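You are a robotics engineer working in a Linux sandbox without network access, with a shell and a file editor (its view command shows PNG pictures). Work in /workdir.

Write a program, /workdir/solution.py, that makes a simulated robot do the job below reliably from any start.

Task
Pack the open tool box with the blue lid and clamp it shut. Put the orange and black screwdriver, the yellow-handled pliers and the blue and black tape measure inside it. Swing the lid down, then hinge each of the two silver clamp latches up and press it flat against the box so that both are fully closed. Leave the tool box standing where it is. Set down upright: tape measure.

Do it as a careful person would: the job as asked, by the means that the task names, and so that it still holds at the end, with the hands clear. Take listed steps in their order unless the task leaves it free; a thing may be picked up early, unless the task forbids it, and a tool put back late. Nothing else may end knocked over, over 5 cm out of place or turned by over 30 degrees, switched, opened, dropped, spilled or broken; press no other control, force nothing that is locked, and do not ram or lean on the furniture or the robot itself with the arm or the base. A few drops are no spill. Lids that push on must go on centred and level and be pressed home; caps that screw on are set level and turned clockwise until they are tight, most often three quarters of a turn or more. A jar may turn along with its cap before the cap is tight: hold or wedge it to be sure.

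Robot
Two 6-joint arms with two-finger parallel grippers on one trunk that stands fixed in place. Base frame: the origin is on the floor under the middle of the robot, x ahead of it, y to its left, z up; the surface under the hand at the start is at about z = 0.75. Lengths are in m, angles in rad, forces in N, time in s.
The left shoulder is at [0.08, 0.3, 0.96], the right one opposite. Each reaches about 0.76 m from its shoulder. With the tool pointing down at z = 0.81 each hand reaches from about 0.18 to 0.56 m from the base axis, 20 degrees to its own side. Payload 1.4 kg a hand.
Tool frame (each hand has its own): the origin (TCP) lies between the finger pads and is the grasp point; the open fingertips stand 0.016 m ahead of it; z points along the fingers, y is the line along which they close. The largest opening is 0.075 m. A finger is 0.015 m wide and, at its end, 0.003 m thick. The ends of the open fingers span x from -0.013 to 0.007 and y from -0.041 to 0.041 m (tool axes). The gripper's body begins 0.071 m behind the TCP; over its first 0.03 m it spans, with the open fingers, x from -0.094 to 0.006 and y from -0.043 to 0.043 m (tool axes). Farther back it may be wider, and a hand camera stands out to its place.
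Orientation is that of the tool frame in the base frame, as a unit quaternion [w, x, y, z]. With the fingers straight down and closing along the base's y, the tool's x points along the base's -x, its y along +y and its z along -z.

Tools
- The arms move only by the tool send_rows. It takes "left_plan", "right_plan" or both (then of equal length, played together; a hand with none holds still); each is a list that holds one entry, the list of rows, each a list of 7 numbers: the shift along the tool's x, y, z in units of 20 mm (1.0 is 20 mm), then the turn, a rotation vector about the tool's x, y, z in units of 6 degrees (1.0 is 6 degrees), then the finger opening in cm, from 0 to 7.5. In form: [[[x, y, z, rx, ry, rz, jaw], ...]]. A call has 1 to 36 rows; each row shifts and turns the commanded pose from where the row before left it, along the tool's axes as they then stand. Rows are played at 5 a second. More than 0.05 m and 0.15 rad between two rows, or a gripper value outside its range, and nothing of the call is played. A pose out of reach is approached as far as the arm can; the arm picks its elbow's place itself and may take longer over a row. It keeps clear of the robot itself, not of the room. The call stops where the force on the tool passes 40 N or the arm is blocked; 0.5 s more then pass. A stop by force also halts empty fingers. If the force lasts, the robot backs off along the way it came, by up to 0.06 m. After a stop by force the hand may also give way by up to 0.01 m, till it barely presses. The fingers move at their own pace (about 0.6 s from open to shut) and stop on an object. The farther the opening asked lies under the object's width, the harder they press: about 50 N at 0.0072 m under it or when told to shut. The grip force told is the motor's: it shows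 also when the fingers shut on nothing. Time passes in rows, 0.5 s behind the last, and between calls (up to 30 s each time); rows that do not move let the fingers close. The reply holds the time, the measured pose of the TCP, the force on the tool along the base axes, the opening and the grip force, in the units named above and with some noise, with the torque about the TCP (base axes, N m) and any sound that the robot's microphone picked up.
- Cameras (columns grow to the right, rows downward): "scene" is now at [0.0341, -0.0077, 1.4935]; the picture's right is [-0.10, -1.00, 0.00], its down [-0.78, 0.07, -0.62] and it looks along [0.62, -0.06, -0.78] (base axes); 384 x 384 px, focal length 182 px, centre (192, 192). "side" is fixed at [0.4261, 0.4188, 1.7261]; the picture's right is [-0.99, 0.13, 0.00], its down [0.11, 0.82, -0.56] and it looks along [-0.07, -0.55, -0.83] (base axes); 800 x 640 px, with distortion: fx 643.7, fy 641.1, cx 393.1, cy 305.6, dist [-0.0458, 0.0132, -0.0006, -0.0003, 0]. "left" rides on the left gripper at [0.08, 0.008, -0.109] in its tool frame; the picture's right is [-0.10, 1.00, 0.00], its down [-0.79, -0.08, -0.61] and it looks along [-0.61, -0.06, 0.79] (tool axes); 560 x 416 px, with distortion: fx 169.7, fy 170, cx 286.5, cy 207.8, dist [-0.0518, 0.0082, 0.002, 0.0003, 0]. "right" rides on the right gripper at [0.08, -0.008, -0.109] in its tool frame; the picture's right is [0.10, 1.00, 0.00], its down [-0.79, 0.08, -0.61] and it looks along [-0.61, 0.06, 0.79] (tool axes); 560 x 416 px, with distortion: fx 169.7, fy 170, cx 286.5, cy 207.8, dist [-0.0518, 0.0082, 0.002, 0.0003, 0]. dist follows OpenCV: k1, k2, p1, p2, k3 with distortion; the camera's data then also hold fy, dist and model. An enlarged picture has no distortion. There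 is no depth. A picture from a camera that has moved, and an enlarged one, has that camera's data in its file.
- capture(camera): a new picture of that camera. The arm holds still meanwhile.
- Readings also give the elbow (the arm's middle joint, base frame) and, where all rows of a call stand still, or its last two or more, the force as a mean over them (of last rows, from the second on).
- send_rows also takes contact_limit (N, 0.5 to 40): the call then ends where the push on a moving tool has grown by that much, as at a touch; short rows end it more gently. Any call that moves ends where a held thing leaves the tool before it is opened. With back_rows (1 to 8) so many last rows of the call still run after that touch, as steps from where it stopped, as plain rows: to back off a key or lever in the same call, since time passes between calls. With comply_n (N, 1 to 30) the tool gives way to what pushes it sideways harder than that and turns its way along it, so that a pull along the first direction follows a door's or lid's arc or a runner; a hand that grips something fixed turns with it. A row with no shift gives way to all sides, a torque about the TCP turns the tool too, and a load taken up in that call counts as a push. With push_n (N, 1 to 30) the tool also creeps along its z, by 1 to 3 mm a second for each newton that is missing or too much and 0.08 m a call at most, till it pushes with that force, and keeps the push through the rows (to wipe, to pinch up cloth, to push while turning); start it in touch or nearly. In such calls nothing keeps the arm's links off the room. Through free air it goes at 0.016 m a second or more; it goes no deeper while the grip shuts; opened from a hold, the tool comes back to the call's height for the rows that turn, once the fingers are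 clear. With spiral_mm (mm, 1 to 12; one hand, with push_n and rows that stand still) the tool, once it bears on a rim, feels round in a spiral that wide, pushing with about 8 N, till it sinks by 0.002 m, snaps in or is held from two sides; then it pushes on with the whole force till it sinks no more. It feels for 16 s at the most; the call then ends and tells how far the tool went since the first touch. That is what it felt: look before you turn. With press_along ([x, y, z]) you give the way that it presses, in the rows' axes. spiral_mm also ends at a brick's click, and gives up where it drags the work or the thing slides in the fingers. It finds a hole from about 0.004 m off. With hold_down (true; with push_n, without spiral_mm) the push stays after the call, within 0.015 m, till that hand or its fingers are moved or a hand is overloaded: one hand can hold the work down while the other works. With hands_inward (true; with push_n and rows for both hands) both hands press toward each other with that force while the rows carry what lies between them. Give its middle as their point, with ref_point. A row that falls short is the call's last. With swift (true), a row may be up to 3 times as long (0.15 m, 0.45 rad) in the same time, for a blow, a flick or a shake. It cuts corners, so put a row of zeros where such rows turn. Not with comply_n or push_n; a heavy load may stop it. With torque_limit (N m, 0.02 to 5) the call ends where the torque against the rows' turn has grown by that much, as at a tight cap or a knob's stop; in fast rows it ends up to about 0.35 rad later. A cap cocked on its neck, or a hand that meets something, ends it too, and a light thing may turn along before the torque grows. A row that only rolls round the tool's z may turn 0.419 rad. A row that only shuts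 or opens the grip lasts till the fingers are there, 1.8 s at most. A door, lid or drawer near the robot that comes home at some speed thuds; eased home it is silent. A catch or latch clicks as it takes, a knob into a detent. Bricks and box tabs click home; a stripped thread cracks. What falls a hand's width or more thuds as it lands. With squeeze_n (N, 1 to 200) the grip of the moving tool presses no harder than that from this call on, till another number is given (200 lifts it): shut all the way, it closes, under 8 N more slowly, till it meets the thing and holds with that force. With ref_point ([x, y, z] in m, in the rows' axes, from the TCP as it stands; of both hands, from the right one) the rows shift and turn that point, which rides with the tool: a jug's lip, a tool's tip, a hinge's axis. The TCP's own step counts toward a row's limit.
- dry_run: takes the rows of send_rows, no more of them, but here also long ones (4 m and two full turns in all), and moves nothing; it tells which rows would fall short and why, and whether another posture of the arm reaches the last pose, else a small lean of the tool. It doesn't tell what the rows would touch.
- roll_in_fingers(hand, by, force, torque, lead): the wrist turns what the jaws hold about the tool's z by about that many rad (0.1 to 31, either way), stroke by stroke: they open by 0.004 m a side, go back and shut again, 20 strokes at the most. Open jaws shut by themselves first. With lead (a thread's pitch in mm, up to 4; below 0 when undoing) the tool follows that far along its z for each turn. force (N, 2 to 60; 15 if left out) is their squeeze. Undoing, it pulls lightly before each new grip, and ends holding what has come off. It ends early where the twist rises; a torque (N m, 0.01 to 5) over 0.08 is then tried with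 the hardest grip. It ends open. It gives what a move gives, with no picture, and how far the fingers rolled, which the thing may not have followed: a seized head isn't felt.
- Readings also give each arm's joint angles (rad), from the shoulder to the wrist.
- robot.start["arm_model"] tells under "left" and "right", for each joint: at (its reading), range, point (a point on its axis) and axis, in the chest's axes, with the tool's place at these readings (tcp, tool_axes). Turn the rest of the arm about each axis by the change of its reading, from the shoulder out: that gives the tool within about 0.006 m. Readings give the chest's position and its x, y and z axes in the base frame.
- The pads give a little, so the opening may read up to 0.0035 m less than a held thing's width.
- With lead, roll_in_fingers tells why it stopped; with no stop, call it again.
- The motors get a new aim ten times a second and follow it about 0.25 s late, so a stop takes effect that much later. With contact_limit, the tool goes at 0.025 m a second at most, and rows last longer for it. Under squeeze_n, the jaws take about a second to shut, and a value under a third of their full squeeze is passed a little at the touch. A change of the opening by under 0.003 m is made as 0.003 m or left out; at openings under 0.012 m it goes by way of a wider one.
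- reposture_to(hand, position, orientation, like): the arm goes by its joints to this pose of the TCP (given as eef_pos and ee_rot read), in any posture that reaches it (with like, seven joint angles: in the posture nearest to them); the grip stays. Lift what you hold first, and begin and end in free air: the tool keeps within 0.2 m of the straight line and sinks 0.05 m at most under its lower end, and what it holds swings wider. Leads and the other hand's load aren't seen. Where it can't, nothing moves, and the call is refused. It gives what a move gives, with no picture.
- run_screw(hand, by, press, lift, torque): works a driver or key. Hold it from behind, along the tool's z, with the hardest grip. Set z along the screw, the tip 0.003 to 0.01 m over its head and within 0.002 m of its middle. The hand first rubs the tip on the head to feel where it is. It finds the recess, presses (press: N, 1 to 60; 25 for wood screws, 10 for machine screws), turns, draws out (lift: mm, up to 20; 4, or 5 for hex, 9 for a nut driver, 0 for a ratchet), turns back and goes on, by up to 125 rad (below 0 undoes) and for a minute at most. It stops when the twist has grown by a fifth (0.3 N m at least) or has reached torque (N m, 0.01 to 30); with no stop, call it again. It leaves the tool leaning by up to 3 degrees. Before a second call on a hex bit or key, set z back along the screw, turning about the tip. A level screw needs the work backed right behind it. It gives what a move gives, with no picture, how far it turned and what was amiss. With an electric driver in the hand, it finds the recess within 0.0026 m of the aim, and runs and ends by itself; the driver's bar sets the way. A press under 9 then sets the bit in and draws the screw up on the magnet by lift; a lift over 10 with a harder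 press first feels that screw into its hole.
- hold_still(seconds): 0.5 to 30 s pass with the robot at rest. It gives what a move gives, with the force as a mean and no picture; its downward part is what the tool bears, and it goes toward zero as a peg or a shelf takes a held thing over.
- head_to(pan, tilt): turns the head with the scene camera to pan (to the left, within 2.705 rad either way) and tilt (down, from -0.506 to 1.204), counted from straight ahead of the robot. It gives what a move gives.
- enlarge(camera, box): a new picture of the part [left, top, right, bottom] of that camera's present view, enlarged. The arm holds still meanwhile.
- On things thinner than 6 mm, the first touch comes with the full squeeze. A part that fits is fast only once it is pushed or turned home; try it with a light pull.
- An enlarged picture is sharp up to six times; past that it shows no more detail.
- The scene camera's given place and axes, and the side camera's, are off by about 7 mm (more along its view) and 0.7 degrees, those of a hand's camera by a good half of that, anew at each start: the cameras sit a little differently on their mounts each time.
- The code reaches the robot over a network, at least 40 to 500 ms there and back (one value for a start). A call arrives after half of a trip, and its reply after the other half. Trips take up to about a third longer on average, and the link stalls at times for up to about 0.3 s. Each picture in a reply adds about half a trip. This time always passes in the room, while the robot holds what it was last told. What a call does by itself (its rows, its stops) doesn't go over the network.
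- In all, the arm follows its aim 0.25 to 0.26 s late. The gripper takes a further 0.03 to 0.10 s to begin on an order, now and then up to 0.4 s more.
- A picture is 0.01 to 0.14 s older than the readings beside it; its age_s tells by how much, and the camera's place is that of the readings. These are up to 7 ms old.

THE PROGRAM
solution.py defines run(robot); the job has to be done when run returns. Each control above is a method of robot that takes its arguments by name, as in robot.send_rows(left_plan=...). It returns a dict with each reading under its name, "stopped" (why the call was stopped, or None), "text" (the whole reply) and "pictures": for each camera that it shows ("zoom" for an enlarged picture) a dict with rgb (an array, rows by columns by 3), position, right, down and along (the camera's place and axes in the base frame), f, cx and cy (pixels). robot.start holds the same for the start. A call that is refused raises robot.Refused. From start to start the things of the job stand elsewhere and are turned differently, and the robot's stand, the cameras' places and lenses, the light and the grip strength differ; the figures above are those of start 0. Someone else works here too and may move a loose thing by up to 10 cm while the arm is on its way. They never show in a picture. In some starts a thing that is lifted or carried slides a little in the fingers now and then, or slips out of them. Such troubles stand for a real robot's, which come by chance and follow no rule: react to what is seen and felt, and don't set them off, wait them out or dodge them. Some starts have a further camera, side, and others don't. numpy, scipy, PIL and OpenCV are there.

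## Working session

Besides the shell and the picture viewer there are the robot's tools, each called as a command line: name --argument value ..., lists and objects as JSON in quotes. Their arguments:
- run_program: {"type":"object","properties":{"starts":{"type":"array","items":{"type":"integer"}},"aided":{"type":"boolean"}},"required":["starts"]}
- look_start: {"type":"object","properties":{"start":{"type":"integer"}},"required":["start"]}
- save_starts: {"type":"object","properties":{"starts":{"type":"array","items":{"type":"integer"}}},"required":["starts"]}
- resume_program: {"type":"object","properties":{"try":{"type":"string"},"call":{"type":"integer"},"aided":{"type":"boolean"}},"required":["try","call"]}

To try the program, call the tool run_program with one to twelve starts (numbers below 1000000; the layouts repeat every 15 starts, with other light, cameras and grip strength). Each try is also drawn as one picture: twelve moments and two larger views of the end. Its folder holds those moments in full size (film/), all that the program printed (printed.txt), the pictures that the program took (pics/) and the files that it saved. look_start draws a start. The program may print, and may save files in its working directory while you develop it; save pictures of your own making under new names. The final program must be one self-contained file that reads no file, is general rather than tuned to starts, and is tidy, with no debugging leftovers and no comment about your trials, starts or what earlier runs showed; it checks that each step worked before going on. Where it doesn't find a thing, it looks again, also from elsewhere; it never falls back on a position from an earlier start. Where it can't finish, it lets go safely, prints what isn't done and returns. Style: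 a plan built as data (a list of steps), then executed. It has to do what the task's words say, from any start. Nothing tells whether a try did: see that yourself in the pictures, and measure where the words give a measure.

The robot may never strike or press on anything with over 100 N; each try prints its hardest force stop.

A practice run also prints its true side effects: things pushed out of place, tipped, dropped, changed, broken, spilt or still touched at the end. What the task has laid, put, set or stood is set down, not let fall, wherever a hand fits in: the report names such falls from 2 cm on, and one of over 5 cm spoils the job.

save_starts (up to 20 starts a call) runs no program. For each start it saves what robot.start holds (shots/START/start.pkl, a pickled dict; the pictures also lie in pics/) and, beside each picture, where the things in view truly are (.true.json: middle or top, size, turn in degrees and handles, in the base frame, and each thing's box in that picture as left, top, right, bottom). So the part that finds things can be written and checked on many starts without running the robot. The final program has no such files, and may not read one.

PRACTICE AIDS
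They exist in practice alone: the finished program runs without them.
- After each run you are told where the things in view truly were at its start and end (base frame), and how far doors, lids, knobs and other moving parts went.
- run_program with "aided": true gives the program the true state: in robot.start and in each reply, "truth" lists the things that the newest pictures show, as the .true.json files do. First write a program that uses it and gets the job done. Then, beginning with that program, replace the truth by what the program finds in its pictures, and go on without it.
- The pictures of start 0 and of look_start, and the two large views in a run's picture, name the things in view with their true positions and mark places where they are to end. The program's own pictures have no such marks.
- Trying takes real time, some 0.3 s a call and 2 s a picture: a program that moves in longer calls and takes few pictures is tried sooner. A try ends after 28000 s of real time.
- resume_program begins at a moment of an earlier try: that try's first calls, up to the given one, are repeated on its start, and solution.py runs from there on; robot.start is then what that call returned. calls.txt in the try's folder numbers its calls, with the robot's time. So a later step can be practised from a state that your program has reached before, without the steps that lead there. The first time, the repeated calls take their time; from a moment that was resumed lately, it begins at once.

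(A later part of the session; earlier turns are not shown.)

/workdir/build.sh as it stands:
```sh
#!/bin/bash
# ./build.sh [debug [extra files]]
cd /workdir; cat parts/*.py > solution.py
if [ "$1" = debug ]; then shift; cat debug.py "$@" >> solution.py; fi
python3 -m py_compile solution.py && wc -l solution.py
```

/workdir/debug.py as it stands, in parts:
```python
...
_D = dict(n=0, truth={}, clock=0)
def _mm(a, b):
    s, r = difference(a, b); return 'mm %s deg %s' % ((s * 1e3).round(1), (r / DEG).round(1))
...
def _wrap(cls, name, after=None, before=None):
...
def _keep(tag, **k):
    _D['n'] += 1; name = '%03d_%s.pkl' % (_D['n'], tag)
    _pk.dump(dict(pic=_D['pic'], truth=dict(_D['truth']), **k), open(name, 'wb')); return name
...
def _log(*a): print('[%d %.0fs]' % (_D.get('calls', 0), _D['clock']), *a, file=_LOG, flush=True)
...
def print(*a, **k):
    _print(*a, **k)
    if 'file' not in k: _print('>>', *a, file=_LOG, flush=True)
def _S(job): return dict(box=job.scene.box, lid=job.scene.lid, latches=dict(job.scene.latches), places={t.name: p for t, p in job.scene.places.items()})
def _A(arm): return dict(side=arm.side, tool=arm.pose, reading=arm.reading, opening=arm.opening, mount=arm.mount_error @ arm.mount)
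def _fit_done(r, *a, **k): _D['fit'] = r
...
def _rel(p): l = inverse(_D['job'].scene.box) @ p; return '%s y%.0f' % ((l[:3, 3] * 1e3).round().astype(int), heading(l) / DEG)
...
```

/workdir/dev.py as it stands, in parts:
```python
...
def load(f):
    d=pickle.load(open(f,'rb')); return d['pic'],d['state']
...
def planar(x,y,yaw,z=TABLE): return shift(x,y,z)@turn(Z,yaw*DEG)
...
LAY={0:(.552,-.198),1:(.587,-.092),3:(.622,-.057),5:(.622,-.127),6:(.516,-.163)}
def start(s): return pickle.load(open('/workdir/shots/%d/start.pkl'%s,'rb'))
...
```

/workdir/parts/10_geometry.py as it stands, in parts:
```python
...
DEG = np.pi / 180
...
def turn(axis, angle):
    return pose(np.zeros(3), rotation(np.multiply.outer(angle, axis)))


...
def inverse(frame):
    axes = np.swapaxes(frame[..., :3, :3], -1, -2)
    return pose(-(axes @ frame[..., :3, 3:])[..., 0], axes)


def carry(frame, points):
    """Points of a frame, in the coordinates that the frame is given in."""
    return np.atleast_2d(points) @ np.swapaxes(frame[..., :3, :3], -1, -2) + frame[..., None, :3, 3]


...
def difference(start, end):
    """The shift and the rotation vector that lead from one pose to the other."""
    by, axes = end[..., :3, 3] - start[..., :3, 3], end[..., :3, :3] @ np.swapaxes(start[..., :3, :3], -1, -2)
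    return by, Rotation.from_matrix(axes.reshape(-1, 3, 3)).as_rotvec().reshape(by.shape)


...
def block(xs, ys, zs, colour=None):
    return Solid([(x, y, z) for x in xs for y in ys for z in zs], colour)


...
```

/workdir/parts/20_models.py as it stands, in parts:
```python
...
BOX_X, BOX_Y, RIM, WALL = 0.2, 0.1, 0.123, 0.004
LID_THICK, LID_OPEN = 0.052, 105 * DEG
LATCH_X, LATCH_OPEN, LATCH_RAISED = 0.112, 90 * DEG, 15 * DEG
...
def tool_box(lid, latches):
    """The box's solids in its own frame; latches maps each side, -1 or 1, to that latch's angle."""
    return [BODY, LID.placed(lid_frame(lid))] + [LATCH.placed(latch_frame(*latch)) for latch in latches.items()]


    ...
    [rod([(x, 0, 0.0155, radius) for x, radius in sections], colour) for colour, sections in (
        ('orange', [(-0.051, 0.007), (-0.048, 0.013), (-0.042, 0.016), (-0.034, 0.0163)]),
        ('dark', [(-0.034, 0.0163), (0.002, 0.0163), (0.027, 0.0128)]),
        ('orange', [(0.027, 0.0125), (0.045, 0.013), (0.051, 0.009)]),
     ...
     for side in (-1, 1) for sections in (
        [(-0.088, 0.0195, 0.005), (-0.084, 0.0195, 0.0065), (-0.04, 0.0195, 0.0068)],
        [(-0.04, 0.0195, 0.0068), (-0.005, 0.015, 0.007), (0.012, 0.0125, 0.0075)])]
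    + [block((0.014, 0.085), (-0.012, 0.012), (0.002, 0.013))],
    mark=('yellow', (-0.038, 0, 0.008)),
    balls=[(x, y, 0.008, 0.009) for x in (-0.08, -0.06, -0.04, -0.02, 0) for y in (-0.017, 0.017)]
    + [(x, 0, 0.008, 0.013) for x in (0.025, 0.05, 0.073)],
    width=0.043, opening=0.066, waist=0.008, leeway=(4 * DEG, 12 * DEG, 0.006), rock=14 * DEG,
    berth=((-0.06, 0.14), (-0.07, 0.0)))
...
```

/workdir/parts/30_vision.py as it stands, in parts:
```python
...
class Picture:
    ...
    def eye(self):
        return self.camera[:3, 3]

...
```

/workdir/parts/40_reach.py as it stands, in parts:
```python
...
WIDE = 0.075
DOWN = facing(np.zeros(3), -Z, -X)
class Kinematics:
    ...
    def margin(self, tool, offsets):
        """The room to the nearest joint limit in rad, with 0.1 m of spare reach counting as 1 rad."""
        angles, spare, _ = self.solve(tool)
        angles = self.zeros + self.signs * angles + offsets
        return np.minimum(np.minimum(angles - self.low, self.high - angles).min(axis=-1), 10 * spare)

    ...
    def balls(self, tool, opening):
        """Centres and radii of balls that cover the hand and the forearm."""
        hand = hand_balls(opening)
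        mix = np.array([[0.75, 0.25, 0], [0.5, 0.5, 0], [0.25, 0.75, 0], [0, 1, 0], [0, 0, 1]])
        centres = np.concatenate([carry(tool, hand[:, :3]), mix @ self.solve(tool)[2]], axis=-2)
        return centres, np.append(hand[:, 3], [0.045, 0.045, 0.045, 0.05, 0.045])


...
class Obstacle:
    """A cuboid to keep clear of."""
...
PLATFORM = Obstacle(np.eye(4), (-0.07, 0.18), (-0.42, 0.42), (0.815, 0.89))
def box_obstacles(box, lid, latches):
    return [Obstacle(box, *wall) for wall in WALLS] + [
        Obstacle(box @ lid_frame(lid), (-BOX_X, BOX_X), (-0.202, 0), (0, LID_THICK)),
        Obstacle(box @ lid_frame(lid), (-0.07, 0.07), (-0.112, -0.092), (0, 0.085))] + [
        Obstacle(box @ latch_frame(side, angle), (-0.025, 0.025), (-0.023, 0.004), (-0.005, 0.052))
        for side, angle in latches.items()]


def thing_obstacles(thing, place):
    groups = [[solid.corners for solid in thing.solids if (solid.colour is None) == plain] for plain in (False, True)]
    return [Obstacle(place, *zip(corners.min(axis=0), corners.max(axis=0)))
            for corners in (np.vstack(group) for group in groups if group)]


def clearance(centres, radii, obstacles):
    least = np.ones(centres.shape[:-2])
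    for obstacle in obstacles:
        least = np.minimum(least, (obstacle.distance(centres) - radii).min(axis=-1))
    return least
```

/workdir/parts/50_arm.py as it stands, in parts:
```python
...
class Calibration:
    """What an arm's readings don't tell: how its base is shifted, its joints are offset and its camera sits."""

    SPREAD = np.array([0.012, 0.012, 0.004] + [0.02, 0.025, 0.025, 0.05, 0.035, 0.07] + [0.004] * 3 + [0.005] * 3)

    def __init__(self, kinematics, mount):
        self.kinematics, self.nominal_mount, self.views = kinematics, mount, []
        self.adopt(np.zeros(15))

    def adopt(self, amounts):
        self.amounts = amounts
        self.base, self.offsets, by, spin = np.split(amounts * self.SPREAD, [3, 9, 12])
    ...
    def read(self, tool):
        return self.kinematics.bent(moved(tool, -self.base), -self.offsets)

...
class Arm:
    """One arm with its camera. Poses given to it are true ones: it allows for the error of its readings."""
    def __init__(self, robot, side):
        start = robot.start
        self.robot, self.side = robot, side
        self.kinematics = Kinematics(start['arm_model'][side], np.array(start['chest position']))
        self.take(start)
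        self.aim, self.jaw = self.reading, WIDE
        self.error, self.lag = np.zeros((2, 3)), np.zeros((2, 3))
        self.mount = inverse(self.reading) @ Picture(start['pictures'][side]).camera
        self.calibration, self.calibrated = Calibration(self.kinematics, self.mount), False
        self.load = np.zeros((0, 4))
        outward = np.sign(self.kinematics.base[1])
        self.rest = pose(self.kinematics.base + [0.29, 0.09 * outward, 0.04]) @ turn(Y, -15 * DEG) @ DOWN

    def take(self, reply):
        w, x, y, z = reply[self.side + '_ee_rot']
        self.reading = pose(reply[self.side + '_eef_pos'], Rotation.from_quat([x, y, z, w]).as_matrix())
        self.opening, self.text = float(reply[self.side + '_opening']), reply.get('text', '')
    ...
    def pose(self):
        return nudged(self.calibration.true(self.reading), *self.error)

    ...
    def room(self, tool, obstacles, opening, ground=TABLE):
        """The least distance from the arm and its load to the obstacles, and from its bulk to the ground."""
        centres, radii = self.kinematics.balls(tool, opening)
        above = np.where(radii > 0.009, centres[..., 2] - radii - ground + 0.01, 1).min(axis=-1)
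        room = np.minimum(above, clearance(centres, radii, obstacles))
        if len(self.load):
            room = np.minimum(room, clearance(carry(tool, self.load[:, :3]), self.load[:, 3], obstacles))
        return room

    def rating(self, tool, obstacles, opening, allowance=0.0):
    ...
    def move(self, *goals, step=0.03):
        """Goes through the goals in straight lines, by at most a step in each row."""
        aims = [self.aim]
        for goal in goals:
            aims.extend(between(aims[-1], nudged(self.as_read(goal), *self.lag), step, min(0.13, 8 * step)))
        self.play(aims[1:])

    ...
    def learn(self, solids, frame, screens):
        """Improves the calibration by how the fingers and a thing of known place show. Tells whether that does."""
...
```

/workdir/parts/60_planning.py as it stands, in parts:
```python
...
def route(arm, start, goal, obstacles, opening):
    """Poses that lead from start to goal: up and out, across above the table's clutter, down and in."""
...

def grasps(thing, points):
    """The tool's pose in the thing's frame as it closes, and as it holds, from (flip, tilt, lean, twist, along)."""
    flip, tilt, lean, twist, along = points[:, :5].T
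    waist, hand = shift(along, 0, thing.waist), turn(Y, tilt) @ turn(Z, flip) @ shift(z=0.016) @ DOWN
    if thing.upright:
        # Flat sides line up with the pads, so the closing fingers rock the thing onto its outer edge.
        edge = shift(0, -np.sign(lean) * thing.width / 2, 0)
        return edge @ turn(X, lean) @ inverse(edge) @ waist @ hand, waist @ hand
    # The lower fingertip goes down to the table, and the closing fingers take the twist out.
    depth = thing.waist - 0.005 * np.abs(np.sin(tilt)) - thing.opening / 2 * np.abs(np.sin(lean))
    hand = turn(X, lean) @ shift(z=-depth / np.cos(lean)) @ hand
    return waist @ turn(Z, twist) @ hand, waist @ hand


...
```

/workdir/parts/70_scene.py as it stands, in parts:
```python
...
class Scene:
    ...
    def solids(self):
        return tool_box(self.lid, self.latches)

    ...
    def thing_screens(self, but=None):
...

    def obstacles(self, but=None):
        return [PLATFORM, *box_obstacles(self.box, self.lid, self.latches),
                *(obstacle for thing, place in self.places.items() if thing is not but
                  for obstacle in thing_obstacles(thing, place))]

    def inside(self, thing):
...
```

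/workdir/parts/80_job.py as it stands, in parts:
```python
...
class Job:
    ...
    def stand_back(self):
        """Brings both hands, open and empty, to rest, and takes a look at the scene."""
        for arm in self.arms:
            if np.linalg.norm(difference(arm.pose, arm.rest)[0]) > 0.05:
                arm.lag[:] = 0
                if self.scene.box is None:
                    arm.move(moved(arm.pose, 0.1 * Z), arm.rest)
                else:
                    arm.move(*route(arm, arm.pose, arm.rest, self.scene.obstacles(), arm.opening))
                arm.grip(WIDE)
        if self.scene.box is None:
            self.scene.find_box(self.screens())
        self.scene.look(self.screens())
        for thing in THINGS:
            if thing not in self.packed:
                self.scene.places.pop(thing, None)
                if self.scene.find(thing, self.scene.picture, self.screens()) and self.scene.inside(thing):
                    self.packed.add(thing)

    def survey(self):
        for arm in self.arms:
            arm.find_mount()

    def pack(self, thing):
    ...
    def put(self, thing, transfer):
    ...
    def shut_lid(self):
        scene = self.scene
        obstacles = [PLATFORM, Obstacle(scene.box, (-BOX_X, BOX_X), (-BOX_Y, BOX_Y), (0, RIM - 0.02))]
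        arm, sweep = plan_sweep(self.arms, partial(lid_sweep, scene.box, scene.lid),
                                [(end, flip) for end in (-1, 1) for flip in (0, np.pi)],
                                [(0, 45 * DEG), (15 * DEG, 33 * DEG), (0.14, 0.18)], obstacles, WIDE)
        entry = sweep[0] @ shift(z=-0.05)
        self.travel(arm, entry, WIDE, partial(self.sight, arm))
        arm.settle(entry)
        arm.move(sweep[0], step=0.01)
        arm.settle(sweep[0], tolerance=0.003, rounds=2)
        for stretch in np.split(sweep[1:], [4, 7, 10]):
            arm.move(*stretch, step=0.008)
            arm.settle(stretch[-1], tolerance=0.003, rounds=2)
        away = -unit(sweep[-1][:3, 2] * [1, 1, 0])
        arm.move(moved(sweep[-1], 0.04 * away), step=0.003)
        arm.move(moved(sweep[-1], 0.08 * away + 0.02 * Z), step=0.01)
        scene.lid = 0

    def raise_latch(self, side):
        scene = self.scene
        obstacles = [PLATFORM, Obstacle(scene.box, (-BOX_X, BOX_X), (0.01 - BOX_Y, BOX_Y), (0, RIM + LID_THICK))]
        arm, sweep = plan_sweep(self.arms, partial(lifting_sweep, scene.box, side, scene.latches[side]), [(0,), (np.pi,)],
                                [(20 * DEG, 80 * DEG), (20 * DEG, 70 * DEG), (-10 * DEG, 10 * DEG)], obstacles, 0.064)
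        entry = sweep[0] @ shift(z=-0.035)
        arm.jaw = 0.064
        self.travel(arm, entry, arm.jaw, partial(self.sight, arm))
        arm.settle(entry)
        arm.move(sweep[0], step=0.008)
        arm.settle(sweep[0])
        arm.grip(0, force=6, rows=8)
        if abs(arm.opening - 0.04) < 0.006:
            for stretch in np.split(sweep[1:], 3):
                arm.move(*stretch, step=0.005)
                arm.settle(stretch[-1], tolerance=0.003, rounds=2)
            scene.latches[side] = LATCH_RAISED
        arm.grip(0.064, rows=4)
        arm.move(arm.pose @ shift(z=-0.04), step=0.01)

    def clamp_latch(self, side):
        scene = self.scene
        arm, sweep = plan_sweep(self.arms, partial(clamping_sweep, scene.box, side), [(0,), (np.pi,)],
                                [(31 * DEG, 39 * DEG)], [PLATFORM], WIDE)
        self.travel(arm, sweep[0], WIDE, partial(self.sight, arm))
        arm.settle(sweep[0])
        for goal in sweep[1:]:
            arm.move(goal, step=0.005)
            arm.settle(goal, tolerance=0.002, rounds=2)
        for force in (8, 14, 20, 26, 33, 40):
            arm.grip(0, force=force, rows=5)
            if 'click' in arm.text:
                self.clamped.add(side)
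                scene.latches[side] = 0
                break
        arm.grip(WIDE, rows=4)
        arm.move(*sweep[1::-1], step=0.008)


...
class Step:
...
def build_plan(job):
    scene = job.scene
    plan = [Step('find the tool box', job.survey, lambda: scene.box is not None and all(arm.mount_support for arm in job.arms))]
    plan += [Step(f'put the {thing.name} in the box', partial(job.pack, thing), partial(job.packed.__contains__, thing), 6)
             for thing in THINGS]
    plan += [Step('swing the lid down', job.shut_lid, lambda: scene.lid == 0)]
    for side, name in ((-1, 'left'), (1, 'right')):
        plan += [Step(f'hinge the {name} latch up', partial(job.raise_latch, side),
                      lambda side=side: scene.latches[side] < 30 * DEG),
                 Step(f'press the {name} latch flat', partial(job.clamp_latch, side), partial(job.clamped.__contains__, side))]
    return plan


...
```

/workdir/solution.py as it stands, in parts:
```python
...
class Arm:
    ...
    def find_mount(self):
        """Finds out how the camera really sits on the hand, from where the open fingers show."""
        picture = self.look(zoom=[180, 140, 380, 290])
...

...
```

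```bash
cd /workdir; cat debug.py; cat src/calib.py; cat t.py dev.py show.py cal.py
```

```text
# ======================= development only =======================
import pickle as _pk, sys as _sys, time as _time
np.set_printoptions(precision=4, suppress=True, linewidth=200)
_D = dict(n=0, truth={}, clock=0)
def _mm(a, b):
    s, r = difference(a, b); return 'mm %s deg %s' % ((s * 1e3).round(1), (r / DEG).round(1))
def _truth(name, key='centre'):
    return _D['truth'].get((name, key))
def _tbox():
    t = _truth('tool box', 'top')
    lid = _truth('tool box lid')
    if lid is None: return None
    ax = np.array(lid['axis']); yaw = np.arctan2(-ax[1], -ax[0])
    return pose([*lid['pivot'][:2], TABLE]) @ turn(Z, yaw) @ shift(y=-.102)
def _state():
    o = []
    B = _tbox()
    if B is None: return ''
    o.append('box %s %.0f' % (B[:2, 3].round(3), heading(B) / DEG))
    for n in ('tool box lid', 'left tool box latch', 'right tool box latch'):
        if _truth(n): o.append('%.1f' % _truth(n)['now'])
    for n in ('cross screwdriver', 'pliers', 'tape measure'):
        t = _truth(n)
        if t: o.append('%s %s y%.0f t%.0f' % (n[:4], (carry(inverse(B), t['centre'])[0] * 1e3).round().astype(int), wrap(t['yaw'] * DEG - heading(B)) / DEG, t['tilt']))
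    return ' | '.join(o)
class _Proxy:
    def __init__(s, r): s.r, s.start, s.Refused = r, r.start, r.Refused; s.note(r.start)
    def note(s, rep):
        _D['clock'] = rep.get('clock', _D['clock'])
        tr = rep.get('truth') or []
        for t in (tr['things'] if isinstance(tr, dict) else tr):
            _D['truth'][t['name'], 'top' if 'top' in t else 'centre'] = t
    def __getattr__(s, name):
        def call(**k):
            rep = getattr(s.r, name)(**k); s.note(rep); _D['calls'] = _D.get('calls', 0) + 1
            if name in ('capture', 'enlarge'): _D['pic'] = next(iter(rep['pictures'].values()))
            if name == 'send_rows':
                odd = [l for l in rep['text'].splitlines() if not l.startswith(('left_', 'right_', 'clock', 'chest', 'head'))]
                odd = [l for l in odd if l.strip() and 'rows played' not in l]
                if odd and any(w in ' '.join(odd) for w in ('heard', 'reach', 'stop', 'short', 'clear', 'itself')): _log('TEXT', ' / '.join(odd)[:200])
            return rep
        return call
def _wrap(cls, name, after=None, before=None):
    old = getattr(cls, name) if isinstance(cls, type) else cls[name]
    def new(*a, **k):
        if before: before(*a, **k)
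        r = old(*a, **k)
        if after: after(r, *a, **k)
        return r
    if isinstance(cls, type): setattr(cls, name, new)
    else: cls[name] = new
def _keep(tag, **k):
    _D['n'] += 1; name = '%03d_%s.pkl' % (_D['n'], tag)
    _pk.dump(dict(pic=_D['pic'], truth=dict(_D['truth']), **k), open(name, 'wb')); return name
_LOG = open('log.txt', 'w')
def _log(*a): print('[%d %.0fs]' % (_D.get('calls', 0), _D['clock']), *a, file=_LOG, flush=True)
_print = print
def print(*a, **k):
    _print(*a, **k)
    if 'file' not in k: _print('>>', *a, file=_LOG, flush=True)
def _S(job): return dict(box=job.scene.box, lid=job.scene.lid, latches=dict(job.scene.latches), places={t.name: p for t, p in job.scene.places.items()})
def _A(arm): return dict(side=arm.side, tool=arm.pose, reading=arm.reading, opening=arm.opening, mount=arm.mount_error @ arm.mount)
def _fit_done(r, *a, **k): _D['fit'] = r
_wrap(globals(), 'best_fit', _fit_done)
_wrap(globals(), 'search_picture', _fit_done)
def _sight(pic, arm, solids, frame, screens=()):
    f = _D['fit']
    _log(_keep('sight', camera=pic.camera, **_A(arm), **_S(_D['job'])), arm.side, 'ok' if pic.sighted else 'FAILED', 'sup %.2f n %d' % (f.support, f.count), 'change', _mm(_D['was'], arm.pose), 'err', (arm.error[0] * 1e3).round(), (arm.error[1] / DEG).round(1))
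def _presight(arm, *a, **k): _D['was'] = arm.pose
_wrap(Arm, 'sight', _sight, _presight)
_wrap(Arm, 'find_mount', lambda r, arm: _log(_keep('mount', **_A(arm)), arm.side, 'sup %.2f' % arm.mount_support, (arm.mount_error[:3, 3] * 1e3).round(1)))
def _rel(p): l = inverse(_D['job'].scene.box) @ p; return '%s y%.0f' % ((l[:3, 3] * 1e3).round().astype(int), heading(l) / DEG)
def _found(r, scene, thing, picture, screens):
    f = _D['fit']; _log('  find', thing.name, r, f and 'sup %.2f n %d %s' % (f.support, f.count, _rel(f.pose)))
_wrap(Scene, 'find', _found)
_wrap(Scene, 'look', lambda r, scene, screens: _log(_keep('scene', camera=scene.picture.camera, hands=[_A(a) for a in _D['job'].arms], **_S(_D['job'])), 'box', scene.box[:2, 3].round(3), '%.1f lid %.0f' % (heading(scene.box) / DEG, scene.lid / DEG), '\n      TRUE', _state()))
def _settled(r, arm, goal, *a, **k): _log('  settle', _mm(goal, arm.pose), 'lag', (arm.lag[0] * 1e3).round())
_wrap(Arm, 'settle', _settled)
def _lowered(r, arm, goal): _log('  lowered', _mm(goal, arm.pose), 'aim-read', ((arm.aim - arm.reading)[:3, 3] * 1e3).round())
_wrap(Arm, 'lower', _lowered)
_wrap(Arm, 'grip', lambda r, arm, opening, force=200, rows=3: _log('  grip', opening, force, '-> %.4f' % arm.opening))
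def _planned(T, arms, thing, *a): _log('PLAN', thing.name, T.arm.side, 'rating %.2f' % T.rating, 'z', T.grasp[:3, 2].round(2), 'y', T.grasp[:3, 1].round(2), 'rest', _rel(T.rest))
_wrap(globals(), 'plan_packing', _planned)
def _swept(r, arms, poses, choices, bounds, obstacles, opening):
    l = inverse(_D['job'].scene.box) @ r[1]; _log('SWEEP', r[0].side, 'rating %.2f' % r[0].rating(r[1], obstacles, opening).min(), 'z', l[0][:3, 2].round(2), l[-1][:3, 2].round(2), 'x', l[-1][:3, 0].round(2))
_wrap(globals(), 'plan_sweep', _swept)
_wrap(globals(), 'carry_out', None, lambda job, step: _log('=====', step.title))
def _init(r, job, robot): _D['job'] = job
_wrap(Job, '__init__', _init)
_run = run
def run(robot):
    _run(_Proxy(robot)); _log('END', _state())
def run(robot):
    r=_Proxy(robot); job=Job(r); job.stand_back(); sc=job.scene
    rnd=np.random.default_rng(int(1e4*abs(robot.start['head pan, tilt'][1])))
    last={}
    old=r.r.send_rows
    def sr(**k):
        rep=old(**k); last['prev']=last.get('rep'); last['rep']=rep; return rep
    r.r.send_rows=sr
    for arm in job.arms:
        for k in range(2):
            arm.grip([.075,.04][k]); arm.look(zoom=[205,150,365,270]); _keep('fing',**_A(arm))
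        arm.grip(.075)
        obs=sc.obstacles(); n=0
        while n<26:
            N=4000
            P=sc.box@shift(rnd.uniform(-.33,.2,N),rnd.uniform(-.3,.15,N),rnd.uniform(.19,.33,N))
            T=pose(P[:,:3,3])@turn(Y,rnd.uniform(-.9,.3,N))@turn(X,rnd.uniform(-.7,.7,N))@turn(Z,rnd.uniform(-2.5,2.5,N))@DOWN
            C=inverse(T@arm.mount); pts=carry(C,carry(sc.box,[(x,y,z) for x in(-.2,.2) for y,z in((-.1,0),(-.1,.12),(.1,.12),(.16,.3))]))
            vis=((np.abs(pts[...,0])<1.5*pts[...,2])&(pts[...,1]<.5*pts[...,2])&(pts[...,1]>-1.15*pts[...,2])).sum(1)
            ok=(vis>=6)&(arm.margin(T)>.25); T=T[ok]; T=T[arm.room(T,obs,.075)>.06]
            T=T[np.abs(T[:,1,3]-job.arms[1-job.arms.index(arm)].pose[1,3])>.22]
            for g in T:
                path=between(arm.pose,g,.02,.1)
                if arm.margin(path).min()>.15 and arm.room(path,obs,.075).min()>.05: break
            else: continue
            arm.move(g,step=.045); n+=1
            for rep_i in range(2 if n%4==0 else 1):
                if rep_i: arm.move(nudged(g,rnd.normal(size=3)*.01,rnd.normal(size=3)*.08),g,step=.02)
                pic=arm.look()
                _keep('cal',camera=pic.camera,q=last['rep'][arm.side+'_joint angles'],q0=last['prev'][arm.side+'_joint angles'],aim=arm.aim,model=robot.start['arm_model'][arm.side],again=rep_i,**_A(arm),**_S(job))
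        arm.move(*route(arm,arm.pose,arm.rest,obs,.075))
from dev import *
for f in('50_arm','60_planning'): exec(open('parts/%s.py'%f).read())
class R: start=start(0)
arms=[Arm(R,s) for s in('left','right')]
rel={SCREWDRIVER:shift(-.23,-.144)@turn(Z,-np.pi/2),PLIERS:shift(-.236,.2)@turn(Z,-np.pi/2),TAPE:shift(-.2305,0)@turn(Z,-np.pi/2)}
spots={SCREWDRIVER:(.05,.06),PLIERS:(.04,-.03),TAPE:(-.135,-.01)}
def uv(B,T): l=inverse(B)@T; return l[:2,3].round(3),round(heading(l)/DEG)
for s in map(int,sys.argv[1:]):
    B=planar(*LAY[s],-45); places={t:B@r for t,r in rel.items()}
    for th in (SCREWDRIVER,PLIERS,TAPE):
      for n in range(3):
        obs=box_obstacles(B,LID_OPEN,{-1:LATCH_OPEN,1:LATCH_OPEN})+[PLATFORM]+[o for t,p in places.items() if t is not th for o in thing_obstacles(t,p)]
        t0=time.time(); res=THINGS[THINGS.index(th)+1:]
        T=plan_packing(arms,th,places[th],obs,B,res,lambda p:np.ones(p.shape[:-1]))
        print(s,th.name,T.arm.side,'rating %.2f cost %.2f'%(T.rating,T.cost),'z',T.grasp[:3,2].round(2),'y',T.grasp[:3,1].round(2),'rest',*uv(B,T.rest),'%.1fs'%(time.time()-t0))
        a=T.arm; t0=time.time(); hover=moved(places[th]@T.grasp,.035*Z)
        for nm,p,q,w in(('in',a.rest,hover,th.opening),('carry',moved(places[th]@T.grasp,.025*Z),moved(T.release,.02*Z),th.width),('out',moved(T.release,.04*Z),a.rest,th.width+.016)):
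            b=np.array(th.balls); a.load=np.c_[carry(inverse(T.held),b[:,:3]),b[:,3]] if nm=='carry' else np.zeros((0,4))
            try:
                path=route(a,p,q,obs,w); print('     ',nm,'margin %.2f room %.3f top %.2f len %.2f'%(a.margin(path).min(),a.room(path,obs,w).min(),path[:,2,3].max(),np.linalg.norm(np.diff(path[:,:3,3],axis=0),axis=1).sum()),end='')
            except Trouble as e: print('     ',nm,e,end='')
        print(' %.1fs'%(time.time()-t0)); places[th]=T.rest
        if T.rest[2,3]>.752: break
import pickle,glob,json,sys,time
for _f in ('10_geometry','20_models','30_vision','40_reach'): exec(open('/workdir/parts/%s.py'%_f).read())
from rect import stack
np.set_printoptions(precision=4,suppress=True,linewidth=200)
def load(f):
    d=pickle.load(open(f,'rb')); return d['pic'],d['state']
def tool(st,side):
    w,x,y,z=st[side+'_ee_rot']; return pose(st[side+'_eef_pos'],Rotation.from_quat([x,y,z,w]).as_matrix())
def canvas(pic,k=2,g=.6): return cv2.resize((255*np.clip(pic.rgb[:,:,::-1]*.75,0,1)**g).astype(np.uint8),None,fx=k,fy=k,interpolation=cv2.INTER_CUBIC)
def draw(im,pic,solids,frame,k=2,col=(0,255,255),screens=()):
    for s,p,w in visible_outline(pic,solids,frame,screens,3/pic.focal[0]):
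        for q in (pic.pixels(carry(frame,p))+.5)*k-.5: cv2.circle(im,(int(q[0]*16),int(q[1]*16)),14,col,-1,cv2.LINE_AA,4)
    return im
def planar(x,y,yaw,z=TABLE): return shift(x,y,z)@turn(Z,yaw*DEG)
def dd(a,b):
    s,r=difference(a,b); return 'mm %s deg %s'%((s*1e3).round(1),(r/DEG).round(1))
LAY={0:(.552,-.198),1:(.587,-.092),3:(.622,-.057),5:(.622,-.127),6:(.516,-.163)}
def start(s): return pickle.load(open('/workdir/shots/%d/start.pkl'%s,'rb'))
def kins(s=0):
    st=start(s); return {k:Kinematics(st['arm_model'][k],np.array(st['chest position'])) for k in('left','right')}
# python3 show.py out cols k file.pkl...   overlays of believed models
from dev import *
TN={t.name:t for t in THINGS}
def loadp(f):
    d=pickle.load(open(f,'rb')); p=Picture(d['pic'],d.get('camera')); return d,p
def overlay(f,k):
    d,p=loadp(f); im=canvas(p,k,.5)
    if 'box' in d:
        sc=hand_screens(d['tool'],d['opening']) if 'tool' in d else []
        draw(im,p,tool_box(d['lid'],d['latches']),d['box'],k,screens=sc)
        for n,pl in d['places'].items(): draw(im,p,TN[n].solids,pl,k,(0,255,0),sc)
    if 'tool' in d:
        p.camera=d['tool']@d['mount']; draw(im,p,fingers(d['opening']),d['tool'],k,(255,0,255))
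    cv2.putText(im,f.split('/')[-1][:-4],(5,16),0,.6,(0,0,255),2); return im
if __name__=='__main__':
    cv2.imwrite(sys.argv[1],stack([overlay(f,float(sys.argv[3])) for f in sys.argv[4:]],int(sys.argv[2])))
from show import *
def tbox(d):
    lid=d['truth'][('tool box lid','centre')]; ax=np.array(lid['axis']); yaw=np.arctan2(-ax[1],-ax[0])
    return pose([*lid['pivot'][:2],TABLE])@turn(Z,yaw)@shift(y=-.102)
def refit(f):
    d,p=loadp(f); B=tbox(d); sc=hand_screens(d['tool'],d['opening']); about=pose(p.eye)
    g=nudged(about,np.zeros(3),4*DEG*np.vstack([np.zeros(3),np.eye(3),-np.eye(3)]))@inverse(about)@B
    fit=best_fit(p,tool_box(d['lid'],d['latches']),g,[.02]*3+[.1]*3,sc,d['tool'],reach=.03)
    return B@inverse(fit.pose),fit
if __name__=='__main__':
    for run in sys.argv[1:]:
        out={}
        for f in sorted(glob.glob(run+'/*_cal.pkl')):
            c,fit=refit(f); out[f]=(c,fit.support,fit.count)
        pickle.dump(out,open(run+'/fits.p','wb'))
```

View /workdir/start0/pics/000_side.png

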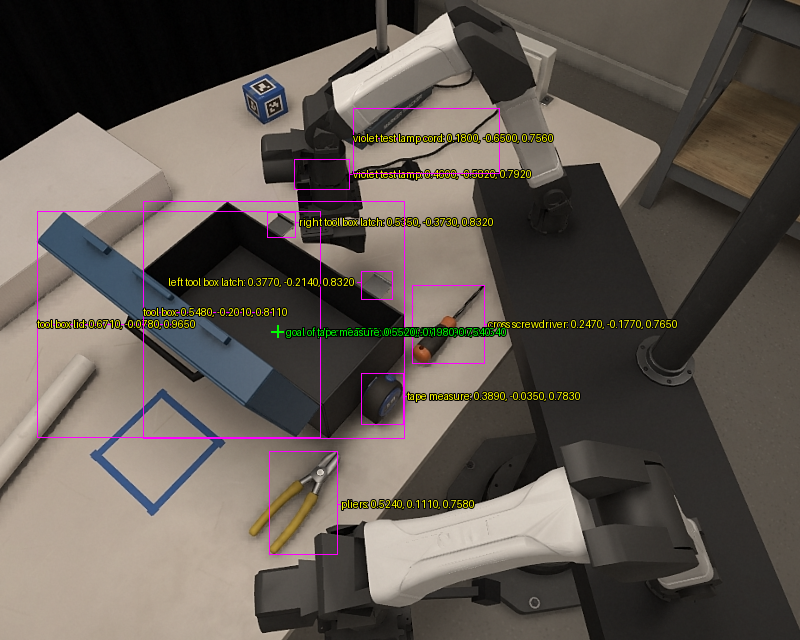

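```bash
cd /workdir; ls runs; ls runs/016*/ | head -50; cat runs/016*/log.txt | head -120
```

```text
003_start5
004_start6
005_start6
006_start1
007_start1
008_start1
009_start1
010_start1
011_start1
012_start1
013_start1
014_start4
015_start1
016_start1
017_start0
017_start1
017_start7
001_mount.pkl
002_mount.pkl
003_scene.pkl
004_scene.pkl
005_sight.pkl
006_sight.pkl
007_scene.pkl
008_sight.pkl
009_sight.pkl
010_sight.pkl
011_sight.pkl
012_scene.pkl
013_sight.pkl
014_sight.pkl
015_sight.pkl
016_sight.pkl
017_scene.pkl
018_sight.pkl
019_sight.pkl
020_sight.pkl
021_sight.pkl
022_scene.pkl
023_sight.pkl
024_sight.pkl
025_sight.pkl
026_sight.pkl
027_scene.pkl
028_scene.pkl
029_scene.pkl
030_scene.pkl
031_scene.pkl
032_scene.pkl
calls.txt
film
film.png
pics
printed.txt
solution.pycat: 'runs/016*/log.txt': No such file or directory
```

```bash
cd /workdir; python3 - <<'E'
import re
def sub(f,a,b):
    s=open(f).read(); assert s.count(a)==1,(f,a,s.count(a)); open(f,'w').write(s.replace(a,b))
f='parts/50_arm.py'
sub(f,"[0.012, 0.012, 0.004] + [0.02","[0.018, 0.018, 0.007] + [0.02")
sub(f,"""turn(Y, -15 * DEG) @ DOWN
""","""turn(Y, -15 * DEG) @ DOWN
        centres, radii = self.kinematics.balls(self.rest, WIDE)
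        twin = centres * [1, -1, 1]
        self.body = [PLATFORM, bounding(np.eye(4), np.vstack([twin - radii[:, None], twin + radii[:, None]]))]
""")
sub(f,"""        \"\"\"The least distance from the arm and its load to the obstacles, and from its bulk to the ground.\"\"\"
        centres, radii = self.kinematics.balls(tool, opening)
        above = np.where(radii > 0.009, centres[..., 2] - radii - ground + 0.01, 1).min(axis=-1)
        room = np.minimum(above, clearance(centres, radii, obstacles))
        if len(self.load):
            room = np.minimum(room, clearance(carry(tool, self.load[:, :3]), self.load[:, 3], obstacles))
        return room
""","""        \"\"\"The least distance from the arm and its load to the robot and the obstacles, and from its bulk to the ground.\"\"\"
        centres, radii = self.kinematics.balls(tool, opening)
        above = np.where(radii > 0.009, centres[..., 2] - radii - ground + 0.01, 1).min(axis=-1)
        centres = np.concatenate([centres, carry(tool, self.load[:, :3])], axis=-2)
        radii = np.append(radii, self.load[:, 3])
        return np.minimum.reduce([above, clearance(centres, radii, obstacles),
                                  clearance(centres - self.calibration.base, radii, self.body)])
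""")
f='parts/40_reach.py'
sub(f,"""def thing_obstacles(thing, place):
    groups = [[solid.corners for solid in thing.solids if (solid.colour is None) == plain] for plain in (False, True)]
    return [Obstacle(place, *zip(corners.min(axis=0), corners.max(axis=0)))
            for corners in (np.vstack(group) for group in groups if group)]
""","""def bounding(frame, points):
    return Obstacle(frame, *zip(points.min(axis=0), points.max(axis=0)))


def thing_obstacles(thing, place):
    groups = [[solid.corners for solid in thing.solids if (solid.colour is None) == plain] for plain in (False, True)]
    return [bounding(place, np.vstack(group)) for group in groups if group]
""")
f='parts/60_planning.py'
sub(f,"""def grasps(thing, points):""","""def plan_views(arm, box, solids, obstacles, count):
    \"\"\"A round of roomy poses from which the hand's camera sees the box, in postures as unlike as can be.\"\"\"
    spots, pitch, roll, spin = np.split(np.random.default_rng(0).uniform(
        [-0.36, -0.3, 0.1, -0.9, -0.7, -2.5], [0.2, 0.15, 0.33, 0.3, 0.7, 2.5], (20000, 6)), [3, 4, 5], axis=1)
    tools = pose(carry(box, spots)) @ turn(Y, pitch[:, 0]) @ turn(X, roll[:, 0]) @ turn(Z, spin[:, 0]) @ DOWN
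    corners = np.vstack([solid.corners for solid in solids[:2]])
    right, down, along = np.moveaxis(carry(inverse(tools @ arm.mount) @ box, corners), -1, 0)
    in_view = (np.abs(right) < 1.5 * along) & (down < 0.5 * along) & (down > -1.15 * along)
    tools = tools[(in_view.mean(axis=1) > 0.8) & (arm.margin(tools) > 0.3)]
    tools = np.array([arm.pose, *tools[arm.room(tools, obstacles, WIDE) > 0.06]])
    joints = arm.kinematics.joints(tools) * [2, 2, 2, 1, 1, 0.5]
    apart = np.linalg.norm(joints - joints[:, None], axis=2)
    chosen = [0, 1 + apart[0, 1:].argmin()]
    while len(chosen) <= count:
        chosen.append(1 + apart[chosen[1:], 1:].min(axis=0).argmax())
    for k in range(1, count):
        chosen[k:] = sorted(chosen[k:], key=apart[chosen[k - 1]].__getitem__)
    return tools[chosen[1:]]


def grasps(thing, points):""")
f='parts/70_scene.py'
sub(f,"""        return [PLATFORM, *box_obstacles(self.box, self.lid, self.latches),
                *(obstacle for thing, place in self.places.items() if thing is not but
                  for obstacle in thing_obstacles(thing, place))]
""","""        return box_obstacles(self.box, self.lid, self.latches) + [
            obstacle for thing, place in self.places.items() if thing is not but
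            for obstacle in thing_obstacles(thing, place)]
""")
f='parts/80_job.py'
sub(f,"""    def survey(self):
        for arm in self.arms:
            arm.find_mount()
""","""    def calibrate(self, arm):
        \"\"\"Shows the box to a hand's camera from several sides. That counts only if the box stays put.\"\"\"
        scene, box, sightings = self.scene, self.scene.box, 0
        arm.calibration = Calibration(arm.kinematics, arm.mount)
        for view in plan_views(arm, box, scene.solids(), scene.obstacles(), count=7):
            arm.move(*route(arm, arm.pose, view, scene.obstacles(), WIDE), step=0.04)
            sightings += arm.learn(scene.solids(), box, scene.thing_screens())
        self.stand_back()
        arm.calibrated = sightings >= 4 and np.linalg.norm(difference(box, scene.box)[0]) < 0.004
""")
sub(f,"arm.lag[:] = 0\n","arm.lag[:] = arm.error[:] = 0\n")
sub(f,"obstacles = [PLATFORM, Obstacle(scene.box, (-BOX_X, BOX_X), (-BOX_Y","obstacles = [Obstacle(scene.box, (-BOX_X, BOX_X), (-BOX_Y")
sub(f,"obstacles = [PLATFORM, Obstacle(scene.box, (-BOX_X, BOX_X), (0.01","obstacles = [Obstacle(scene.box, (-BOX_X, BOX_X), (0.01")
sub(f,"[PLATFORM], WIDE)","[], WIDE)")
sub(f,"""    plan = [Step('find the tool box', job.survey, lambda: scene.box is not None and all(arm.mount_support for arm in job.arms))]
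""","""    plan = [Step('find the tool box', job.stand_back, lambda: scene.box is not None)]
    plan += [Step(f'calibrate the {arm.side} arm', partial(job.calibrate, arm), lambda arm=arm: arm.calibrated, 2)
             for arm in job.arms]
""")
f='parts/20_models.py'
sub(f,"""        [(-0.088, 0.0195, 0.005), (-0.084, 0.0195, 0.0065), (-0.04, 0.0195, 0.0068)],
        [(-0.04, 0.0195, 0.0068), (-0.005, 0.015, 0.007), (0.012, 0.0125, 0.0075)])]""","""        [(-0.088, 0.021, 0.0045), (-0.084, 0.0212, 0.006), (-0.04, 0.021, 0.0063)],
        [(-0.04, 0.021, 0.0063), (-0.005, 0.017, 0.0065), (0.014, 0.014, 0.0065)])]""")
sub(f,"block((0.014, 0.085)","block((0.016, 0.085)")
sub(f,"for y in (-0.017, 0.017)]","for y in (-0.019, 0.019)]")
sub(f,"width=0.043, opening=0.066","width=0.047, opening=0.07")
sub(f,"(-0.042, 0.016), (-0.034, 0.0163)]","(-0.044, 0.0155), (-0.04, 0.0163)]")
sub(f,"[(-0.034, 0.0163), (0.002","[(-0.04, 0.0163), (0.002")
f='debug.py'
sub(f,"mount=arm.mount_error @ arm.mount","mount=arm.calibration.mount")
s=open(f).read()
a=s.index("def _fit_done"); b=s.index("def _rel(p)")
s=s[:a]+'''def _fit_done(r, *a, **k): _D['fit'] = r
_wrap(globals(), 'best_fit', _fit_done)
_wrap(globals(), 'search_picture', _fit_done)
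_wrap(Fit, '__init__', lambda r, fit, *a, **k: _D.update(last=fit))
def _sight(pic, arm, solids, frame, screens=()):
    f = _D['last']
    _log(_keep('sight', camera=pic.camera, **_A(arm), **_S(_D['job'])), arm.side, 'sup %.2f n %d' % (f.support, f.count), 'err', (arm.error[0] * 1e3).round(1), (arm.error[1] / DEG).round(1))
def _presight(arm, *a, **k): _D['was'] = arm.pose
_wrap(Arm, 'sight', _sight)
def _learnt(r, arm, *a):
    f, n, c = _D['fit'], _D['last'], arm.calibration
    _log(_keep('learn', camera=arm.pose @ c.mount, **_A(arm), **_S(_D['job'])), arm.side, r, 'sup %.2f n %d fing %.2f n %d' % (f.support, f.count, n.support, n.count), 'chg', _mm(_D['was'], arm.pose), 'base', (c.base * 1e3).round(), 'off', (c.offsets / DEG).round(1), 'mnt', ((c.mount - arm.mount)[:3, 3] * 1e3).round(1))
_wrap(Arm, 'learn', _learnt, _presight)
'''+s[b:]
open(f,'w').write(s)
E
sed -i 's/+\[PLATFORM\]//' t.py
cat > t4.py <<'E'
from dev import *
for f in('50_arm','60_planning'): exec(open('parts/%s.py'%f).read())
class R: start=start(0)
arms=[Arm(R,s) for s in('left','right')]
print(arms[0].body[1].half, inverse(arms[0].body[1].inward)[:3,3])
for s in (0,1,3,6):
    B=planar(*LAY[s],-45); L={-1:LATCH_OPEN,1:LATCH_OPEN}; obs=box_obstacles(B,LID_OPEN,L)
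    for a in arms:
        t0=time.time(); V=plan_views(a,B,tool_box(LID_OPEN,L),obs,7); print(s,a.side,'%.1fs'%(time.time()-t0))
        p=a.rest
        for v in V:
            t0=time.time()
            path=route(a,p,v,obs,WIDE); p=v
            print('  ',(inverse(B)@v)[:3,3].round(2),a.kinematics.joints(v).round(2),'room %.3f margin %.2f'%(a.room(path,obs,WIDE).min(),a.margin(path).min()),'%.1fs'%(time.time()-t0))
E
python3 t4.py
```

```text
[0.1762 0.0865 0.1548] [ 0.2831 -0.3699  1.1389]
0 left 0.0s
   [-0.34  0.12  0.29] [0.22 0.19 1.49 1.03 1.07 0.37] room 0.098 margin 0.37 0.3s
   [-0.32  0.1   0.33] [ 0.92  0.07  1.75  0.83  2.35 -1.51] room 0.093 margin 0.22 0.2s
   [-0.24 -0.    0.26] [ 1.11  0.67  1.1   1.21  2.36 -1.05] room 0.074 margin 0.27 0.3s
   [-0.34 -0.28  0.23] [1.64 0.47 1.36 1.05 2.35 1.71] room 0.061 margin 0.35 0.3s
   [-0.21 -0.16  0.19] [1.11 0.3  1.94 0.07 1.83 1.69] room 0.037 margin 0.35 0.3s
   [-0.3   0.02  0.11] [ 0.86  0.18  2.54 -0.57  1.66 -0.7 ] room 0.033 margin 0.38 0.3s
   [-0.34  0.03  0.3 ] [ 0.51 -0.4   2.28  0.32  1.39  1.62] room 0.062 margin 0.43 0.3s
0 right 0.1s
   [-0.01 -0.08  0.22] [ 0.19  0.33  1.51  0.86  1.56 -0.7 ] room 0.073 margin 0.38 0.3s
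   [-0.   -0.14  0.23] [ 0.11 -0.22  2.4   0.09  1.57 -1.71] room 0.072 margin 0.35 0.3s
   [-0.14 -0.28  0.31] [ 0.74 -0.96  2.35  1.09  2.13 -1.44] room 0.092 margin 0.35 0.3s
   [-0.27 -0.12  0.31] [ 1.01 -0.21  1.79  1.22  2.28  1.63] room 0.140 margin 0.27 0.3s
   [-0.29  0.07  0.19] [1.03 0.83 0.93 1.2  2.41 0.93] room 0.063 margin 0.30 0.3s
   [-0.36 -0.28  0.24] [ 2.13 -0.99  2.48  1.23  2.54  1.26] room 0.057 margin 0.31 0.3s
   [-0.22 -0.25  0.25] [-0.52 -0.82  2.57  1.11  0.71  0.9 ] room 0.057 margin 0.21 0.3s
1 left 0.0s
   [-0.33  0.07  0.22] [0.02 0.41 1.53 1.16 0.99 0.45] room 0.062 margin 0.30 0.3s
   [-0.14  0.06  0.32] [ 0.64  0.53  1.01  0.9   1.83 -1.21] room 0.033 margin 0.34 0.3s
   [-0.17 -0.01  0.28] [ 0.83  0.22  1.77  0.31  1.97 -1.36] room 0.072 margin 0.41 0.3s
   [-0.19 -0.27  0.29] [1.24 0.48 1.08 1.12 2.1  1.38] room 0.083 margin 0.42 0.2s
   [-0.34 -0.21  0.25] [ 1.33 -0.41  2.32  0.42  2.17  1.2 ] room 0.085 margin 0.50 0.2s
   [-0.36 -0.04  0.33] [ 0.32 -0.48  2.06  0.8   1.34  1.18] room 0.088 margin 0.73 0.3s
   [-0.35  0.12  0.11] [ 0.21  0.05  2.63 -0.36  1.37 -1.4 ] room 0.098 margin 0.42 0.2s
1 right 0.1s
   [-0.05 -0.2   0.24] [0.08 0.22 1.61 1.03 1.24 0.45] room 0.132 margin 0.32 0.2s
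   [ 0.17 -0.03  0.21] [ 0.02  0.84  0.95  0.58  0.99 -1.29] room 0.076 margin 0.32 0.3s
   [-0.31 -0.1   0.31] [ 1.28  0.47  1.12  1.21  2.33 -0.14] room 0.077 margin 0.33 0.3s
   [-0.19 -0.16  0.2 ] [ 1.06  0.13  2.07  0.47  2.28 -0.71] room 0.077 margin 0.36 0.3s
   [-0.36 -0.28  0.24] [ 1.58 -0.67  2.49  0.44  2.2   0.64] room 0.045 margin 0.48 0.2s
   [-0.25 -0.3   0.33] [ 0.61 -0.72  2.1   0.95  1.32  0.53] room 0.069 margin 0.58 0.3s
   [-0.02 -0.26  0.15] [ 0.02 -0.28  2.69 -0.15  1.18 -1.07] room 0.082 margin 0.36 0.3s
3 left 0.0s
   [-0.31  0.09  0.25] [0.03 0.27 1.48 0.95 1.38 0.71] room 0.070 margin 0.37 0.3s
   [-0.33 -0.02  0.28] [ 0.08 -0.35  2.31  0.38  1.1   1.54] room 0.071 margin 0.52 0.3s
   [-0.35  0.12  0.11] [ 0.06  0.15  2.5  -0.31  1.27 -1.51] room 0.096 margin 0.52 0.3s
   [-0.25 -0.03  0.28] [ 0.85  0.12  1.9   0.54  2.29 -1.47] room 0.100 margin 0.46 0.3s
   [-0.34 -0.21  0.25] [1.3  0.03 1.8  1.16 2.42 1.4 ] room 0.092 margin 0.38 0.3s
   [-0.34 -0.21  0.25] [ 1.11 -0.51  2.39  0.37  2.01  1.03] room 0.095 margin 0.43 0.3s
   [-0.19 -0.24  0.24] [1.17 0.6  1.09 1.08 2.22 0.49] room 0.067 margin 0.45 0.3s
3 right 0.1s
   [-0.01 -0.29  0.23] [-0.04  0.35  1.46  1.2   1.17 -0.01] room 0.170 margin 0.28 0.3s
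   [-0.07 -0.2   0.28] [ 0.61  0.07  1.72  0.9   1.84 -1.6 ] room 0.162 margin 0.27 0.3s
   [-0.24 -0.24  0.29] [ 0.62 -0.26  1.98  0.89  1.43  1.49] room 0.137 margin 0.40 0.3s
   [-0.36 -0.28  0.24] [ 1.4  -0.51  2.44  0.26  2.06  0.51] room 0.061 margin 0.53 0.3s
   [-0.02 -0.26  0.15] [ 0.16 -0.11  2.57 -0.23  1.29 -0.98] room 0.035 margin 0.39 0.3s
   [-0.32 -0.18  0.21] [1.3  0.5  1.44 1.07 2.4  0.47] room 0.055 margin 0.47 0.3s
   [-0.05 -0.09  0.3 ] [ 0.7   0.67  0.95  1.05  2.25 -1.06] room 0.067 margin 0.32 0.3s
6 left 0.0s
   [-0.29  0.14  0.3 ] [0.17 0.26 1.38 1.15 0.95 0.04] room 0.069 margin 0.32 0.3s
   [-0.32  0.13  0.33] [ 0.05 -0.23  2.02  0.71  0.99  1.64] room 0.071 margin 0.38 0.3s
   [-0.19 -0.01  0.29] [ 0.75 -0.03  2.06  0.14  1.61  1.72] room 0.051 margin 0.25 0.3s
   [-0.34 -0.21  0.25] [ 1.63 -0.1   2.05  0.58  2.38  1.5 ] room 0.081 margin 0.35 0.3s
   [-0.35  0.07  0.33] [ 0.91 -0.24  1.84  1.12  1.99 -1.52] room 0.085 margin 0.42 0.3s
   [-0.35  0.12  0.19] [ 0.35 -0.41  2.57  0.16  1.22 -1.25] room 0.103 margin 0.45 0.3s
   [-0.15 -0.13  0.3 ] [1.19 0.51 1.08 0.98 2.25 1.36] room 0.074 margin 0.44 0.3s
6 right 0.1s
   [ 0.01 -0.15  0.17] [-0.12  0.41  1.62  1.06  1.05 -0.44] room 0.060 margin 0.27 0.3s
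   [-0.02 -0.23  0.12] [-0.24 -0.24  2.56  0.37  0.98 -1.41] room 0.060 margin 0.49 0.3s
   [-0.22 -0.04  0.28] [ 0.6  -0.34  2.34  0.14  1.41  1.48] room 0.046 margin 0.50 0.3s
   [-0.1  -0.29  0.24] [ 0.78 -0.87  2.52  1.03  2.19 -1.04] room 0.074 margin 0.51 0.3s
   [-0.22 -0.25  0.25] [-0.28 -1.17  2.63  1.16  0.81  1.22] room 0.066 margin 0.32 0.3s
   [-0.29 -0.08  0.3 ] [1.23 0.07 1.56 1.11 2.22 0.51] room 0.068 margin 0.30 0.3s
   [-0.36 -0.28  0.24] [ 2.23 -0.71  2.41  1.17  2.58  1.44] room 0.061 margin 0.37 0.3s
```

```bash
cd /workdir; cat > sub.py <<'E'
def sub(f,a,b):
    f=f if '.' in f else __import__('glob').glob('/workdir/parts/%s_*.py'%f)[0]
    s=open(f).read(); assert s.count(a)==1,(f,a,s.count(a)); open(f,'w').write(s.replace(a,b))
E
python3 - <<'E'
from sub import sub
sub('50',"""        return np.minimum.reduce([above, clearance(centres, radii, obstacles),
                                  clearance(centres - self.calibration.base, radii, self.body)])
""","""        doubt = 0 if self.calibrated else 0.02
        return np.minimum.reduce([above - doubt, clearance(centres, radii, obstacles) - doubt,
                                  clearance(centres - self.calibration.base, radii, self.body)])
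""")
sub('60',"& (arm.margin(tools) > 0.3)]","& (arm.margin(tools) > 0.3) & (tools[:, 0, 3] > 0.28)]")
sub('60',"WIDE) > 0.06]","WIDE) > 0.04]")
sub('60',"The arm and the run","The arm and the run")
E
./build.sh debug
```

```text
1375 solution.py
```

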